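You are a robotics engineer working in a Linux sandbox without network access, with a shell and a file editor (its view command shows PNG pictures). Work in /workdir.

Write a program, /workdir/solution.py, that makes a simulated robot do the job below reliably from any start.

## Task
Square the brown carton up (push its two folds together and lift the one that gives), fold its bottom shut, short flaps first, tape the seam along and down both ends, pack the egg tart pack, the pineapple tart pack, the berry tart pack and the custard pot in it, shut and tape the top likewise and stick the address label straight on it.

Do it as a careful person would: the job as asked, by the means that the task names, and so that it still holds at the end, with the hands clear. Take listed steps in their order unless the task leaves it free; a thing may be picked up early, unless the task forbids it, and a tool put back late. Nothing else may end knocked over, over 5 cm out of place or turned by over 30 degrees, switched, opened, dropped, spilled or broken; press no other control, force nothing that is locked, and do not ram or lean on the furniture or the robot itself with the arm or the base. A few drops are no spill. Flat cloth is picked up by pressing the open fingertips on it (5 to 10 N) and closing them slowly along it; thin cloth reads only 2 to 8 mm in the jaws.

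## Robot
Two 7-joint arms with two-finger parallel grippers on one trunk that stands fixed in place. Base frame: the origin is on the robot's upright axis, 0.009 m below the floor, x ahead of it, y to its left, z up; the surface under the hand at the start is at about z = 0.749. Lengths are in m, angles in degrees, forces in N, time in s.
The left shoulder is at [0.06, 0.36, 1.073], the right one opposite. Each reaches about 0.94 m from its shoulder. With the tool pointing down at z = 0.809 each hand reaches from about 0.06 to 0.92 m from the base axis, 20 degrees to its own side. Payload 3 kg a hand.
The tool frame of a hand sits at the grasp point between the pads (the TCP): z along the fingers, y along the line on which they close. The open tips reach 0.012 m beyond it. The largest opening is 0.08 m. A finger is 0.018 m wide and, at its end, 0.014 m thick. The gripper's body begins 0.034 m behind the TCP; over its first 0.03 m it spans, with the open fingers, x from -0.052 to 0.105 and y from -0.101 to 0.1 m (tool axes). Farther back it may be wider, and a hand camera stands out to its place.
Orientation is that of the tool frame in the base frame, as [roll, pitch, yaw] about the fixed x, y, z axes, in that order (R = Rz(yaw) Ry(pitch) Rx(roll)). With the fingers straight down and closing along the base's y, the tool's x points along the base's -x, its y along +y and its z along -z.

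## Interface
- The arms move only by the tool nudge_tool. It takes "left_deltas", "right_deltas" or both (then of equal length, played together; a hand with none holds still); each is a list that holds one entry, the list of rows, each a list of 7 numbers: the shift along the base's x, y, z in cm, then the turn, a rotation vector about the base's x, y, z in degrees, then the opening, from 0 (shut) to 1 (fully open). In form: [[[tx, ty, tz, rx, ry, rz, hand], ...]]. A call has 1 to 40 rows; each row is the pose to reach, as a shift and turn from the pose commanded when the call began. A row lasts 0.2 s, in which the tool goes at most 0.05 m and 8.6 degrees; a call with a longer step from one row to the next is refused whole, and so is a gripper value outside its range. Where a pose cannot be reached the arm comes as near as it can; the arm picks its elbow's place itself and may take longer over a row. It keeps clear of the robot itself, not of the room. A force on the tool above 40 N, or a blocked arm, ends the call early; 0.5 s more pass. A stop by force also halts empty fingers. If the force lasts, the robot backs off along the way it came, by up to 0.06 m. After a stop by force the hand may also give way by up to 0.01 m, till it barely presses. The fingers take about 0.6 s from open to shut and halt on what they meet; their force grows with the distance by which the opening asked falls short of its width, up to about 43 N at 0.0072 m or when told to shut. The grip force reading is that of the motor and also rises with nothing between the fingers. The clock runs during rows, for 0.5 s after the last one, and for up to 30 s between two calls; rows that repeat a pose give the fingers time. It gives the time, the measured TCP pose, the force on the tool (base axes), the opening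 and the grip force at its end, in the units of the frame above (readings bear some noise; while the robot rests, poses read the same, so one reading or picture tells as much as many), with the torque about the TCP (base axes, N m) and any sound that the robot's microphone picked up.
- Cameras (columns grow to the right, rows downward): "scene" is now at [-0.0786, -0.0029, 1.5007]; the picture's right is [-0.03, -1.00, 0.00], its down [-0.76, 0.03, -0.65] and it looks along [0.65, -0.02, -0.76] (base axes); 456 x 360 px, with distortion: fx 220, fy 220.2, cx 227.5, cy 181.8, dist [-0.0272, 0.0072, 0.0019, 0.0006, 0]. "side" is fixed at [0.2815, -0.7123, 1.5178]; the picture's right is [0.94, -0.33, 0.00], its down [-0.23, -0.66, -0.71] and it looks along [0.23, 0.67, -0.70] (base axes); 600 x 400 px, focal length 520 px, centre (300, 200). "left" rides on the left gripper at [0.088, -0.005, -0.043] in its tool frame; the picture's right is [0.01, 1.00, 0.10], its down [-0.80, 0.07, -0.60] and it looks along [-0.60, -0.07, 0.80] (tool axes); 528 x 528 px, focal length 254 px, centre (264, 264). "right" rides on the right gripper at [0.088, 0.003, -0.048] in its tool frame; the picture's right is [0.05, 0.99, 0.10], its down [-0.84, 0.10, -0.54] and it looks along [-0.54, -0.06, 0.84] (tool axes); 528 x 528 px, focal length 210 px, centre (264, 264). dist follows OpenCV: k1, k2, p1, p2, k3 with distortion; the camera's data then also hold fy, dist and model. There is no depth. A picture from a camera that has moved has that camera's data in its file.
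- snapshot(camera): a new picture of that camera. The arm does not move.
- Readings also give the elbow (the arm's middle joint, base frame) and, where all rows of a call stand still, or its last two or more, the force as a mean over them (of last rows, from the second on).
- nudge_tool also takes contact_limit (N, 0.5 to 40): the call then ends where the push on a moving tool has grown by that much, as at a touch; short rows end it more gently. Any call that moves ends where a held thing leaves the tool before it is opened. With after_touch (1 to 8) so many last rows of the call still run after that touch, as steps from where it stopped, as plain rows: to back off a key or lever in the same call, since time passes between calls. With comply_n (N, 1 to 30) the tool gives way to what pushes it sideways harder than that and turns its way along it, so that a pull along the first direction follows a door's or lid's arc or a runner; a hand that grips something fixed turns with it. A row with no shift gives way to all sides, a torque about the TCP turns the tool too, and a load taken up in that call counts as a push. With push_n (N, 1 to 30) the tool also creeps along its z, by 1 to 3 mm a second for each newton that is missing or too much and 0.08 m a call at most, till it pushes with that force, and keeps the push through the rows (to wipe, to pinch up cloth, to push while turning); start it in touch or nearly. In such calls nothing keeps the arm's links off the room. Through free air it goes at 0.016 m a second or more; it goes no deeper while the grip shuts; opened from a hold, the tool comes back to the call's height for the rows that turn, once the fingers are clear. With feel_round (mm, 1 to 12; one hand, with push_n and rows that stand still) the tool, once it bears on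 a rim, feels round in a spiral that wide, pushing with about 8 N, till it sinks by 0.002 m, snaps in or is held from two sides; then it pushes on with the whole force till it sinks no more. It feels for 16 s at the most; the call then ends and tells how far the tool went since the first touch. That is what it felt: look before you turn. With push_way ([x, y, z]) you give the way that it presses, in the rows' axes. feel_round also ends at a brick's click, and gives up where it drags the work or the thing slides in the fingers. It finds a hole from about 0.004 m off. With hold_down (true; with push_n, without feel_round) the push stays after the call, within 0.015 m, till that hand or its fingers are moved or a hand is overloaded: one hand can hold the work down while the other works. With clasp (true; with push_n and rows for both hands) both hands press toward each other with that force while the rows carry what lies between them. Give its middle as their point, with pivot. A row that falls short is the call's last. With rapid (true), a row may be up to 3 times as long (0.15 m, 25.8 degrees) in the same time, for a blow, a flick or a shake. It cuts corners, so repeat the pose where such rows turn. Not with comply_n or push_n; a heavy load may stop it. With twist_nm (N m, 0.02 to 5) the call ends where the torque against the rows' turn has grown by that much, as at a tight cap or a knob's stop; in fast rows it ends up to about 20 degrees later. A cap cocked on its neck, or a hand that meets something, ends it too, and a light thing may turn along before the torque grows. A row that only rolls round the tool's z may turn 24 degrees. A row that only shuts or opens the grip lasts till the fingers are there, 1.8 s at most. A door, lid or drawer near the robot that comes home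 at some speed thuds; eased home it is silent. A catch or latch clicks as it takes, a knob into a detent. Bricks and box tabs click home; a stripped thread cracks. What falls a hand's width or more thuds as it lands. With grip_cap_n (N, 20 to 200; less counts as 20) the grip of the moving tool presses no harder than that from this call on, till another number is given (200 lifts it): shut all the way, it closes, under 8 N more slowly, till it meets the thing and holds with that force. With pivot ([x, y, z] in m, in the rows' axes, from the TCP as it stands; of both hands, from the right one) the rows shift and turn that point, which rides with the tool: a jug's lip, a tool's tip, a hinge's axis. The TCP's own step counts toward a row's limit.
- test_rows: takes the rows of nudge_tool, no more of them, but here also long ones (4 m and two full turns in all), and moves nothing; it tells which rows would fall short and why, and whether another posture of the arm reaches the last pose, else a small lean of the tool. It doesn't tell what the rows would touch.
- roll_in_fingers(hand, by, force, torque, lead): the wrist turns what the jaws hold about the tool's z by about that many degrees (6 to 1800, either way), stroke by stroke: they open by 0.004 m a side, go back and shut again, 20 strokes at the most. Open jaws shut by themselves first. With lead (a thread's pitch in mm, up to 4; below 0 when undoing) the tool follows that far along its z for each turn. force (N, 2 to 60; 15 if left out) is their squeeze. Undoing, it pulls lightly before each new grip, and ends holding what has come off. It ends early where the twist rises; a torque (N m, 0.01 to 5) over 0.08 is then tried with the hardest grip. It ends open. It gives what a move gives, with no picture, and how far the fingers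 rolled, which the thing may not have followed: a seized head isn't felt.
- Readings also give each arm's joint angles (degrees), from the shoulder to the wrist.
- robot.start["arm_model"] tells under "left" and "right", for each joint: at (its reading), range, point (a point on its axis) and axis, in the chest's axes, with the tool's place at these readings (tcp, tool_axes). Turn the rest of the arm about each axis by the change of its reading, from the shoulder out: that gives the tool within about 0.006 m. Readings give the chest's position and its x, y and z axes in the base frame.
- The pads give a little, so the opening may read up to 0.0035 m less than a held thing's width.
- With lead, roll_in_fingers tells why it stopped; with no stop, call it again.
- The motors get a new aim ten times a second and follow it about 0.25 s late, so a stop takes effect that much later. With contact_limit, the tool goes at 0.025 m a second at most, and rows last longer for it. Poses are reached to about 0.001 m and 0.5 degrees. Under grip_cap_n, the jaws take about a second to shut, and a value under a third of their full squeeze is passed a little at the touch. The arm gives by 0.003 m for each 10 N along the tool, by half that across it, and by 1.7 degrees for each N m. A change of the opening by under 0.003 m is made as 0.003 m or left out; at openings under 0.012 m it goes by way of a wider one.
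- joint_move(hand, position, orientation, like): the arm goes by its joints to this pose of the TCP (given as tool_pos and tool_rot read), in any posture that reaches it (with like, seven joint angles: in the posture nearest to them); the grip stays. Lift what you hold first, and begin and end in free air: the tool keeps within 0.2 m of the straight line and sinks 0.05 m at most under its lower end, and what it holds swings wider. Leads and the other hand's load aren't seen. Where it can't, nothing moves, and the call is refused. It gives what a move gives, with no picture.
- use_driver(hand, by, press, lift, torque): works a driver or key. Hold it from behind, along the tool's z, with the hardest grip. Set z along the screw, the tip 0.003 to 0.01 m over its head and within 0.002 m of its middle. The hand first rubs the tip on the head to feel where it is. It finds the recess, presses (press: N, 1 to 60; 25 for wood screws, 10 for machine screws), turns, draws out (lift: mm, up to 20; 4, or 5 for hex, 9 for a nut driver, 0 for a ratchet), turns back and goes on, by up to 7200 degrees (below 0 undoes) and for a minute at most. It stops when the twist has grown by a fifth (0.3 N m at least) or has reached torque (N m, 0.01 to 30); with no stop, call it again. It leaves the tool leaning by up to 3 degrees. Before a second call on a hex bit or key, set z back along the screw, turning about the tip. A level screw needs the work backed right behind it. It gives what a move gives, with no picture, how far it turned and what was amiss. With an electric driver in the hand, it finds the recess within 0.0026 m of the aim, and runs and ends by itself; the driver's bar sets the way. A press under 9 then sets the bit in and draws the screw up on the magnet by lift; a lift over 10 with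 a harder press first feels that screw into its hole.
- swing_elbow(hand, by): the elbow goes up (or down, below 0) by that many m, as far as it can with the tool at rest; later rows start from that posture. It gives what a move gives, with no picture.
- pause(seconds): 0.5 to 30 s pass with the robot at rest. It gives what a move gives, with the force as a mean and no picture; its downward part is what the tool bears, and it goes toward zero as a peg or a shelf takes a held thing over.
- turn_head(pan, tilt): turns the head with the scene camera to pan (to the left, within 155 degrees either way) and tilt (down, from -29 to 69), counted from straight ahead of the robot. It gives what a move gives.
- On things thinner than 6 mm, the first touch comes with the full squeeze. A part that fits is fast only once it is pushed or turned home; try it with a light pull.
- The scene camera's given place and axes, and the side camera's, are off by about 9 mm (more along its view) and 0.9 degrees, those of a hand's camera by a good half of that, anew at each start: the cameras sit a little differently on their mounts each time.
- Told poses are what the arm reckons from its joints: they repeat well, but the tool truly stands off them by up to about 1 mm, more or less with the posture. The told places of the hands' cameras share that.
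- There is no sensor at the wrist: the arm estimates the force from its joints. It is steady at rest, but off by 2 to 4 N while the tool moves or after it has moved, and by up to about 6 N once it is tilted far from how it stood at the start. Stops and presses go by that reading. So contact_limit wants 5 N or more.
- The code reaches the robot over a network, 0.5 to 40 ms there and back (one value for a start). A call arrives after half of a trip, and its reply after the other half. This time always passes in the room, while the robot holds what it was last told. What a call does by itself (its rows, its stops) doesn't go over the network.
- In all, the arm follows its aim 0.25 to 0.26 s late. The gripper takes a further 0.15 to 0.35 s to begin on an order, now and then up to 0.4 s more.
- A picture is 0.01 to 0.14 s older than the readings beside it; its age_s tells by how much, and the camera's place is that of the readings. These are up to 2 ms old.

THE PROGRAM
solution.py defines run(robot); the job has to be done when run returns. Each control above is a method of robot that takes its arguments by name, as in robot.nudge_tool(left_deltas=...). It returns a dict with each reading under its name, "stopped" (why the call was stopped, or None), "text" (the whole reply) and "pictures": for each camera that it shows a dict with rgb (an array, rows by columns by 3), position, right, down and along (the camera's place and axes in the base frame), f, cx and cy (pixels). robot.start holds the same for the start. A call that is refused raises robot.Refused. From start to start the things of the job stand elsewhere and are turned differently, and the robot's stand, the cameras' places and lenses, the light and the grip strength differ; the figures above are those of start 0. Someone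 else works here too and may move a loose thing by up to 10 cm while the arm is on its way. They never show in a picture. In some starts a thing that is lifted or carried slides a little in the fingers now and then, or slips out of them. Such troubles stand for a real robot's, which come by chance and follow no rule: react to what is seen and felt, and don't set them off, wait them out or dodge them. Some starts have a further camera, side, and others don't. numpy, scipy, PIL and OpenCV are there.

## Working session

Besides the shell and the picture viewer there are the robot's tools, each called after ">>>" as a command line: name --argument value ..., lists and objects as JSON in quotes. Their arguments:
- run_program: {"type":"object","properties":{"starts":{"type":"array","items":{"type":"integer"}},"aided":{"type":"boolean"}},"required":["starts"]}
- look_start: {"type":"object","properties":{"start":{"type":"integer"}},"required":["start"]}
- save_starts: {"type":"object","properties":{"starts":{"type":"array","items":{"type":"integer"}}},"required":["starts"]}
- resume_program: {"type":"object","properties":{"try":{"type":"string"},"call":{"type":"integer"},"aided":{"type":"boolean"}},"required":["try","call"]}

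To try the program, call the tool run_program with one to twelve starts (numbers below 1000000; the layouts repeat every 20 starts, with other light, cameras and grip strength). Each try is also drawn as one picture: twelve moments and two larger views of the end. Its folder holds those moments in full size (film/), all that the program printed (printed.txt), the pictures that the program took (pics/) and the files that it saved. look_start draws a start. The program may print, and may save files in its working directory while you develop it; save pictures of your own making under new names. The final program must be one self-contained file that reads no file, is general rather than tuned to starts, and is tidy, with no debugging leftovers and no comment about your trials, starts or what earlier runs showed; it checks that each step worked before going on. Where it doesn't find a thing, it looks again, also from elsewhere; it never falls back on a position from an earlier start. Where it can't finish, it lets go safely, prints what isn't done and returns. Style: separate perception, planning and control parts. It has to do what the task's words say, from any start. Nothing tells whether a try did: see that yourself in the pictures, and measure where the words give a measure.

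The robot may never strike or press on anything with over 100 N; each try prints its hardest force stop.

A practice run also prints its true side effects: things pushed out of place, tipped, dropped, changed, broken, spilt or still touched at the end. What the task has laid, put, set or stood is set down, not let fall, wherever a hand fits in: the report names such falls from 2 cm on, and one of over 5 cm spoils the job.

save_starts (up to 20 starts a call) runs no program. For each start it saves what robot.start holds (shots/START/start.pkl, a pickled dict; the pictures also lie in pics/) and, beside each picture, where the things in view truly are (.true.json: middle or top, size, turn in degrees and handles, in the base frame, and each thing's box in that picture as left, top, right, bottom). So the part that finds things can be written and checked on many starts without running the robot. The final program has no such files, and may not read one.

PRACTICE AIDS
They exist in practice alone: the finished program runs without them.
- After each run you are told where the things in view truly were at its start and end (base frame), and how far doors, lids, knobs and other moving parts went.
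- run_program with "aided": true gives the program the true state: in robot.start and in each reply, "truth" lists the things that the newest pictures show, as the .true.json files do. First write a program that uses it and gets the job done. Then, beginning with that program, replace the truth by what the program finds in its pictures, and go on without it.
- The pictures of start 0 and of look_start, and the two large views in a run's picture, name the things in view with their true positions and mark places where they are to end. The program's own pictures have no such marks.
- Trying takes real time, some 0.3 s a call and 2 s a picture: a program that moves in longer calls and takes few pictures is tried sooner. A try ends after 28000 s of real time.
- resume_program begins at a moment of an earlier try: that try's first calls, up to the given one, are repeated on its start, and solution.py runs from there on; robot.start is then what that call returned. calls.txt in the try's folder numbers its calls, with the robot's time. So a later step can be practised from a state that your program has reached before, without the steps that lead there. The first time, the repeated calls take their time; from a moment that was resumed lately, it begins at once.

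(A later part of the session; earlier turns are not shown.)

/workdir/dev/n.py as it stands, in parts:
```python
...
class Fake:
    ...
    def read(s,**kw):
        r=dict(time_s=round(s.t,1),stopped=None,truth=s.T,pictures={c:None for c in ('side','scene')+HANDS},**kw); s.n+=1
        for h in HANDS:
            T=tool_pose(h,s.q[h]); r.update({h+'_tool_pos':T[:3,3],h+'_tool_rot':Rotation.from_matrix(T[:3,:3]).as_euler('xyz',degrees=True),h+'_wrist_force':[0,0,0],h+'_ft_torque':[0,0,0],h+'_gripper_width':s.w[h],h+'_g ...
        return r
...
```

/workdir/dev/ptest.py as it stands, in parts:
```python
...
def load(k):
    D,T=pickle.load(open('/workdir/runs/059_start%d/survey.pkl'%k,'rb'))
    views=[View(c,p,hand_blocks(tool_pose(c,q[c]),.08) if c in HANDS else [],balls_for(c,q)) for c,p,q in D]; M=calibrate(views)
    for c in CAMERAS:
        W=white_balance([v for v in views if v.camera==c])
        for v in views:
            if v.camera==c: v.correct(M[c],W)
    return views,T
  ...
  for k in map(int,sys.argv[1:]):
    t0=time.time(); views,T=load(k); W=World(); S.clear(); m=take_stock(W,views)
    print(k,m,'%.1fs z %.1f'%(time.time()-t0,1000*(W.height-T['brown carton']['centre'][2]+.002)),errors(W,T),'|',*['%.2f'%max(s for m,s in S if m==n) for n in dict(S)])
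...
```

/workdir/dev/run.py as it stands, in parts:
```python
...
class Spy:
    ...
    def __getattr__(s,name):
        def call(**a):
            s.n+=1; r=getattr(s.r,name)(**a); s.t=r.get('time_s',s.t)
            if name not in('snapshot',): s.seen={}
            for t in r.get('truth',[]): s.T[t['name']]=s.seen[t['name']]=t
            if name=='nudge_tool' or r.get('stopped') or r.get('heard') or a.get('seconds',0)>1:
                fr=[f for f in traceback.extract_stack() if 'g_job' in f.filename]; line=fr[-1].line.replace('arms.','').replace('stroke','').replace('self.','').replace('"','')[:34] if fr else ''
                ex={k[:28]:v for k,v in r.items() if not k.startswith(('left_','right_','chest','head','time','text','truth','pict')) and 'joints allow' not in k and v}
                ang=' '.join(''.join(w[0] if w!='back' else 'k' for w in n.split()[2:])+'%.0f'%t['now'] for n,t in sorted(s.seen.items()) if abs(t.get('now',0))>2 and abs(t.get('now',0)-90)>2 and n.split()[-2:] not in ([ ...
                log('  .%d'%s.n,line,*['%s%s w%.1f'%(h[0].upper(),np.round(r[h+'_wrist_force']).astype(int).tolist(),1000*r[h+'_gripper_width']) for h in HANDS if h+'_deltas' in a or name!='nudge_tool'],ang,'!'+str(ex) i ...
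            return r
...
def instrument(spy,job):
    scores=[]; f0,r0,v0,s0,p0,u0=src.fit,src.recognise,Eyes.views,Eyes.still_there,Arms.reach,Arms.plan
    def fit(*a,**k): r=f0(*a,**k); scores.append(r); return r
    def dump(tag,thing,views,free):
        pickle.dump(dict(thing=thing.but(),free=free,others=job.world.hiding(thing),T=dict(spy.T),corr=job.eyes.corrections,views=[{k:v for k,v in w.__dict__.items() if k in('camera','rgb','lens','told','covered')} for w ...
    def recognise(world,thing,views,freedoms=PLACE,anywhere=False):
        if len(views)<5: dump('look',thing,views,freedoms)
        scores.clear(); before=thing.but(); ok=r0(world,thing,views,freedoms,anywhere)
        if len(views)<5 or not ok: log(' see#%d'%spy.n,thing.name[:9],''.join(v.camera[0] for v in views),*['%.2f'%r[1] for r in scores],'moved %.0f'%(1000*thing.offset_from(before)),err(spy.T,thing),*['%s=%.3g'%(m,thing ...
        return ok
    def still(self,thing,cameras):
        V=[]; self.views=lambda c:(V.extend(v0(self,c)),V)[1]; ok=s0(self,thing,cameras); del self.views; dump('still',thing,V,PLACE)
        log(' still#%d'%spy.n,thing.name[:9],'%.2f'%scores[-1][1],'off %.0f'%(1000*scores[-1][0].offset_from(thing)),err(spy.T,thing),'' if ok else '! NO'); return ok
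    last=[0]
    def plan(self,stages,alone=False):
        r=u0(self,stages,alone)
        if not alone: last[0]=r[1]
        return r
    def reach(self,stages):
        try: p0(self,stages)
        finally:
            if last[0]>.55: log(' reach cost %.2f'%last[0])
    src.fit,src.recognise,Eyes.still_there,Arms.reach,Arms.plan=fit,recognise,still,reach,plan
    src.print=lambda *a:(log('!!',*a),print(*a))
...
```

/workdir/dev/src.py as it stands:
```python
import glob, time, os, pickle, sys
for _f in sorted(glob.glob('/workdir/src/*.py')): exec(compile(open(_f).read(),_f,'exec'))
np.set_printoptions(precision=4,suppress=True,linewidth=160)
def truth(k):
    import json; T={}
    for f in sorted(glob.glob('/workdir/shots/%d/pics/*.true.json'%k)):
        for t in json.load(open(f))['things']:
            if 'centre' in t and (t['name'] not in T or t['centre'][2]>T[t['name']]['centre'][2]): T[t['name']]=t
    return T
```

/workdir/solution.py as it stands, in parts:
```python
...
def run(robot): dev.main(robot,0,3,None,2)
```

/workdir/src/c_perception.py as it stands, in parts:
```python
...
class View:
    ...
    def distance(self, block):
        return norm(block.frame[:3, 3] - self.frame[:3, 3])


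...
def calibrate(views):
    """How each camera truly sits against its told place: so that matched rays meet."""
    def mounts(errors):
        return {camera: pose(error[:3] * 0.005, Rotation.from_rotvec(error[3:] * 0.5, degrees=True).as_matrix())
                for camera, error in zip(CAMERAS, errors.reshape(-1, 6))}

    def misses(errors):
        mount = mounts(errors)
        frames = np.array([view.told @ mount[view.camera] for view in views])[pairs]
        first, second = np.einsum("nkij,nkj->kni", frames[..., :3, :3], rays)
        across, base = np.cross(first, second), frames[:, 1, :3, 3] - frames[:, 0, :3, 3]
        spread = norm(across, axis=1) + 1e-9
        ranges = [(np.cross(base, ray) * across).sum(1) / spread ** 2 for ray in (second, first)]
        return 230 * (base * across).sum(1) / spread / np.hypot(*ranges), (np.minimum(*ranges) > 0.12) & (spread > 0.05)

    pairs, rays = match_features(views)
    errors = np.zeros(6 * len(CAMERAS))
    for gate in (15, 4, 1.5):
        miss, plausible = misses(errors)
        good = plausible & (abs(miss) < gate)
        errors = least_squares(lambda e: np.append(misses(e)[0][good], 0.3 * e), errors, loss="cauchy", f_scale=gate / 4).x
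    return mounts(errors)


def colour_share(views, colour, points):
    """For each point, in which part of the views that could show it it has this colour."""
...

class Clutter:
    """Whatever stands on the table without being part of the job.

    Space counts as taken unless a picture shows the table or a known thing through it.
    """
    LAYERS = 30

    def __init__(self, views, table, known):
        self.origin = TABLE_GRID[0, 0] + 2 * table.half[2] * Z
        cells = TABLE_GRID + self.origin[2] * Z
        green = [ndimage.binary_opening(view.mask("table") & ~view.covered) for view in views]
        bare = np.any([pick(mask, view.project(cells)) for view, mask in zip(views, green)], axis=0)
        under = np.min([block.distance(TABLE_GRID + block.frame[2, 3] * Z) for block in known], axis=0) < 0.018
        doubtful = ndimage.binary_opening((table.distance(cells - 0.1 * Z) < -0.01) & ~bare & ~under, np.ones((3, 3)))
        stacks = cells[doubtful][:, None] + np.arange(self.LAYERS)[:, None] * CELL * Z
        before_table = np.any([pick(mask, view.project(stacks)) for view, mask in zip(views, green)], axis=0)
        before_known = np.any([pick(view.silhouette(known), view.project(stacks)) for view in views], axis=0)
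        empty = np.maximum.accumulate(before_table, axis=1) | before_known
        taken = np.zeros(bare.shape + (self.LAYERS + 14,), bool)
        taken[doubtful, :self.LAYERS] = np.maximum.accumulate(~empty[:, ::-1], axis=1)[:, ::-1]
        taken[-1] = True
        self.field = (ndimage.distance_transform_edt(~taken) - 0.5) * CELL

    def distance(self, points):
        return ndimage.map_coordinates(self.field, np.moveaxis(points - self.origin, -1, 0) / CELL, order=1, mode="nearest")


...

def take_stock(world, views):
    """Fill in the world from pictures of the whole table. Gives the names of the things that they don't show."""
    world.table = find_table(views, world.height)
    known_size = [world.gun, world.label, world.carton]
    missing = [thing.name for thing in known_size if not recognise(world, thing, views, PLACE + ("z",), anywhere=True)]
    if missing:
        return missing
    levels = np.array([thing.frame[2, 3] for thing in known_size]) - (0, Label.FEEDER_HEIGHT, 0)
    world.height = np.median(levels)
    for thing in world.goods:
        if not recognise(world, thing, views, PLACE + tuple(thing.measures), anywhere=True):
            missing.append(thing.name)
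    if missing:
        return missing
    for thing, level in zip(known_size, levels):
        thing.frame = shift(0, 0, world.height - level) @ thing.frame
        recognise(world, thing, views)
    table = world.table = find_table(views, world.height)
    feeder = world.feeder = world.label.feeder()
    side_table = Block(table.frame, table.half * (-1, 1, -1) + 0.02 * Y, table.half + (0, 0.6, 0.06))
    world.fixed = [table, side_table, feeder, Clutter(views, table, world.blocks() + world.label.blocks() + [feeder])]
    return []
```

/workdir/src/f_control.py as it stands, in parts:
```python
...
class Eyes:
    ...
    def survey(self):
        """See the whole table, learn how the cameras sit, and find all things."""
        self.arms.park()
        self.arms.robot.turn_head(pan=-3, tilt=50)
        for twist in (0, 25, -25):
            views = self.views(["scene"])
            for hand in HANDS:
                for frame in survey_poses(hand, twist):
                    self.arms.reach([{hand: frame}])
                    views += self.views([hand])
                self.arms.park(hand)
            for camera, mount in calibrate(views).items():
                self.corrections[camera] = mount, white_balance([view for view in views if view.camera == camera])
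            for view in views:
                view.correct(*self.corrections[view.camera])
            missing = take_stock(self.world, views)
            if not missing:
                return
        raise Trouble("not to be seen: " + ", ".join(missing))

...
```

View /workdir/v/a.png

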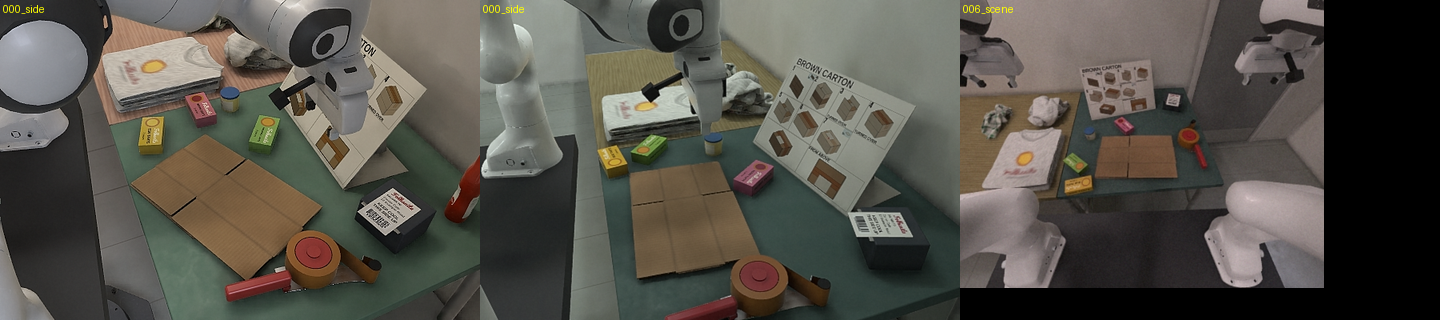

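```bash
cd /workdir && python3 - <<'E'
import re
p='src/c_perception.py'; s=open(p).read()
s=s.replace('''    """How each camera truly sits against its told place: so that matched rays meet."""''','''    """How each camera truly sits against its told place, so that matched rays meet; and the spots where they do."""''')
s=s.replace('''        return 230 * (base * across).sum(1) / spread / np.hypot(*ranges), (np.minimum(*ranges) > 0.12) & (spread > 0.05)
''','''        return (230 * (base * across).sum(1) / spread / np.hypot(*ranges), (np.minimum(*ranges) > 0.12) & (spread > 0.05),
                frames[:, 0, :3, 3] + first * ranges[0][:, None])
''')
s=s.replace("        miss, plausible = misses(errors)\n","        miss, plausible, _ = misses(errors)\n")
s=s.replace("    return mounts(errors)\n\n\ndef colour_share","    return mounts(errors), misses(errors)[2][good]\n\n\ndef colour_share")
s=s.replace('''class Clutter:
    """Whatever stands on the table without being part of the job.

    Space counts as taken unless a picture shows the table or a known thing through it.
    """
    LAYERS = 30

    def __init__(self, views, table, known):''','''def before_leaflet(spots, stacks):
    """Which points of upright stacks lie before and above the leaning board on which most of the spots lie."""
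    if len(spots) < 30:
        return False
    first, second, third = spots[np.random.default_rng(0).integers(len(spots), size=(3, 300))]
    normals = np.cross(second - first, third - first)
    on_plane = abs(((spots[:, None] - first) * normals).sum(2)) < 0.004 * norm(normals, axis=1)
    spots = spots[on_plane[:, on_plane.sum(0).argmax()]]
    normal = np.linalg.svd(spots - spots.mean(0), full_matrices=False)[2][2]
    to_board = inv(aim(spots.mean(0), normal * normal[2], Z))
    _, across, before = np.moveaxis(at(to_board, stacks), -1, 0)
    low, high = np.percentile(at(to_board, spots)[:, 1], (1, 99))
    return (len(spots) > 25) & (across > low - 0.07) & (across < high + 0.07) & (before > 0.01) & (before[:, :1] < 0.015)


class Clutter:
    """Whatever stands on the table without being part of the job.

    Space counts as taken unless a picture shows the table, the leaflet or a known thing through it.
    """
    LAYERS = 30

    def __init__(self, views, spots, table, known):''')
s=s.replace("        empty = np.maximum.accumulate(before_table, axis=1) | before_known\n","""        raised = spots[(spots[:, 2] > self.origin[2] + 0.02) & (table.distance(spots - 0.35 * Z) < 0)]
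        raised = raised[np.min([block.distance(raised) for block in known], axis=0) > 0.015]
        empty = np.maximum.accumulate(before_table, axis=1) | before_known | before_leaflet(raised, stacks)
""")
s=s.replace("def take_stock(world, views):","def take_stock(world, views, spots):").replace("Clutter(views, table, world","Clutter(views, spots, table, world")
open(p,'w').write(s)
p='src/f_control.py'; s=open(p).read()
s=s.replace("            for camera, mount in calibrate(views).items():","            mounts, spots = calibrate(views)\n            for camera, mount in mounts.items():").replace("take_stock(self.world, views)","take_stock(self.world, views, spots)")
open(p,'w').write(s)
p='dev/ptest.py'; s=open(p).read()
s=s.replace("M=calibrate(views)","M,load.spots=calibrate(views)").replace("take_stock(W,views)","take_stock(W,views,load.spots)")
open(p,'w').write(s)
E
cd dev; export OMP_NUM_THREADS=1 OPENBLAS_NUM_THREADS=1; sed -i 's/^    return (len(spots) > 25)/    print(len(spots), normal, low, high)\n&/' ../src/c_perception.py; python3 ptest.py 0 3 6 12 16 19 | cut -c1-60; sed -i '/^    print(len(spots)/d' ../src/c_perception.py
```

```text
484 [ 0.8646  0.0125 -0.5024] -0.17205426184393877 0.1523464
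0 [] 6.0s z 0.7  egg 1,-0,-0.2 pin -0,0,0.6 ber 1,-1,0.0 cus
238 [-0.8505  0.1718  0.4971] -0.21385391508396476 0.1464515
3 [] 5.6s z 0.1  egg -0,-1,-0.4 pin -0,-1,0.5 ber -1,-1,0.3 
401 [ 0.8638  0.0532 -0.5009] -0.1571210377806607 0.17209229
6 [] 5.8s z 0.9  egg -1,0,-0.0 pin -1,-1,0.3 ber 1,3,-0.2 cu
12 ['address label'] 3.4s z 13.0  egg 12,-436,77.0 pin 359,4Traceback (most recent call last):
  File "/workdir/dev/ptest.py", line 47, in <module>
    maps.append(topmap(W,[Block(flat(.548,-.078,0,-64),(-.124,-.084,0),(.124,.084,0))]))
                ~~~~~~^^^^^^^^^^^^^^^^^^^^^^^^^^^^^^^^^^^^^^^^^^^^^^^^^^^^^^^^^^^^^^^^^
  File "/workdir/dev/ptest.py", line 34, in topmap
    fill(W.table,(200,235,200)); fill(W.fixed[1],(215,215,215)); fill(W.fixed[2],(90,90,90)); H=(W.fixed[3].field<0).sum(2)
                                                                      ~~~~~~~^^^
IndexError: list index out of range
```

View /workdir/v/b.png

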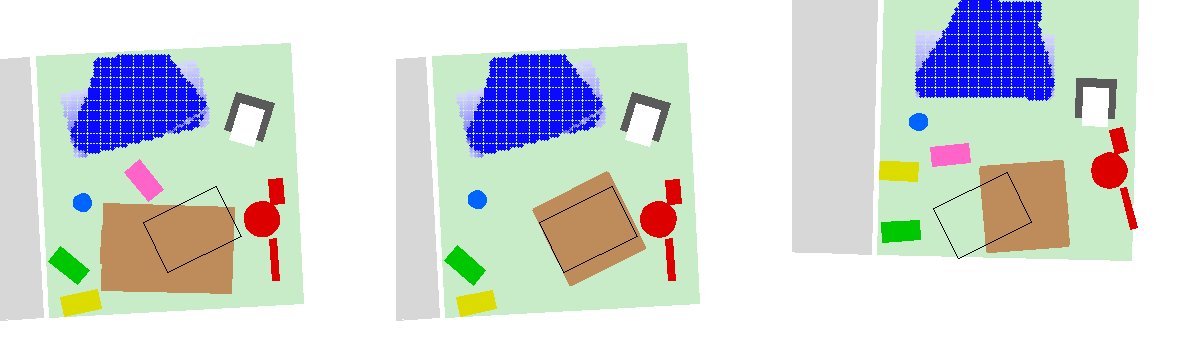

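```bash
cd /workdir && python3 - <<'E'
p='dev/run.py'; s=open(p).read()
s=s.replace("    last=[0]\n","""    c0=src.calibrate
    def calibrate(views):
        pickle.dump(dict(T=dict(spy.T),views=[{k:v for k,v in w.__dict__.items() if k in('camera','rgb','lens','told','covered')} for w in views]),open('survey_%04d.pkl'%spy.n,'wb')); return c0(views)
    src.calibrate=calibrate
    last=[0]
""")
s=s.replace("""and 'joints allow' not in k and v}""","""and 'joints allow' not in k and 'stopped in' not in k and v}
                if 'stopped' in ex: ex['stopped']=ex['stopped'].replace('stopped in ','').replace('the force on the tool changed by as much as was asked','touch').split('; the commanded')[0][:150]""")
open(p,'w').write(s)
E
dev/go 0 0
```

```text
(no output)
```

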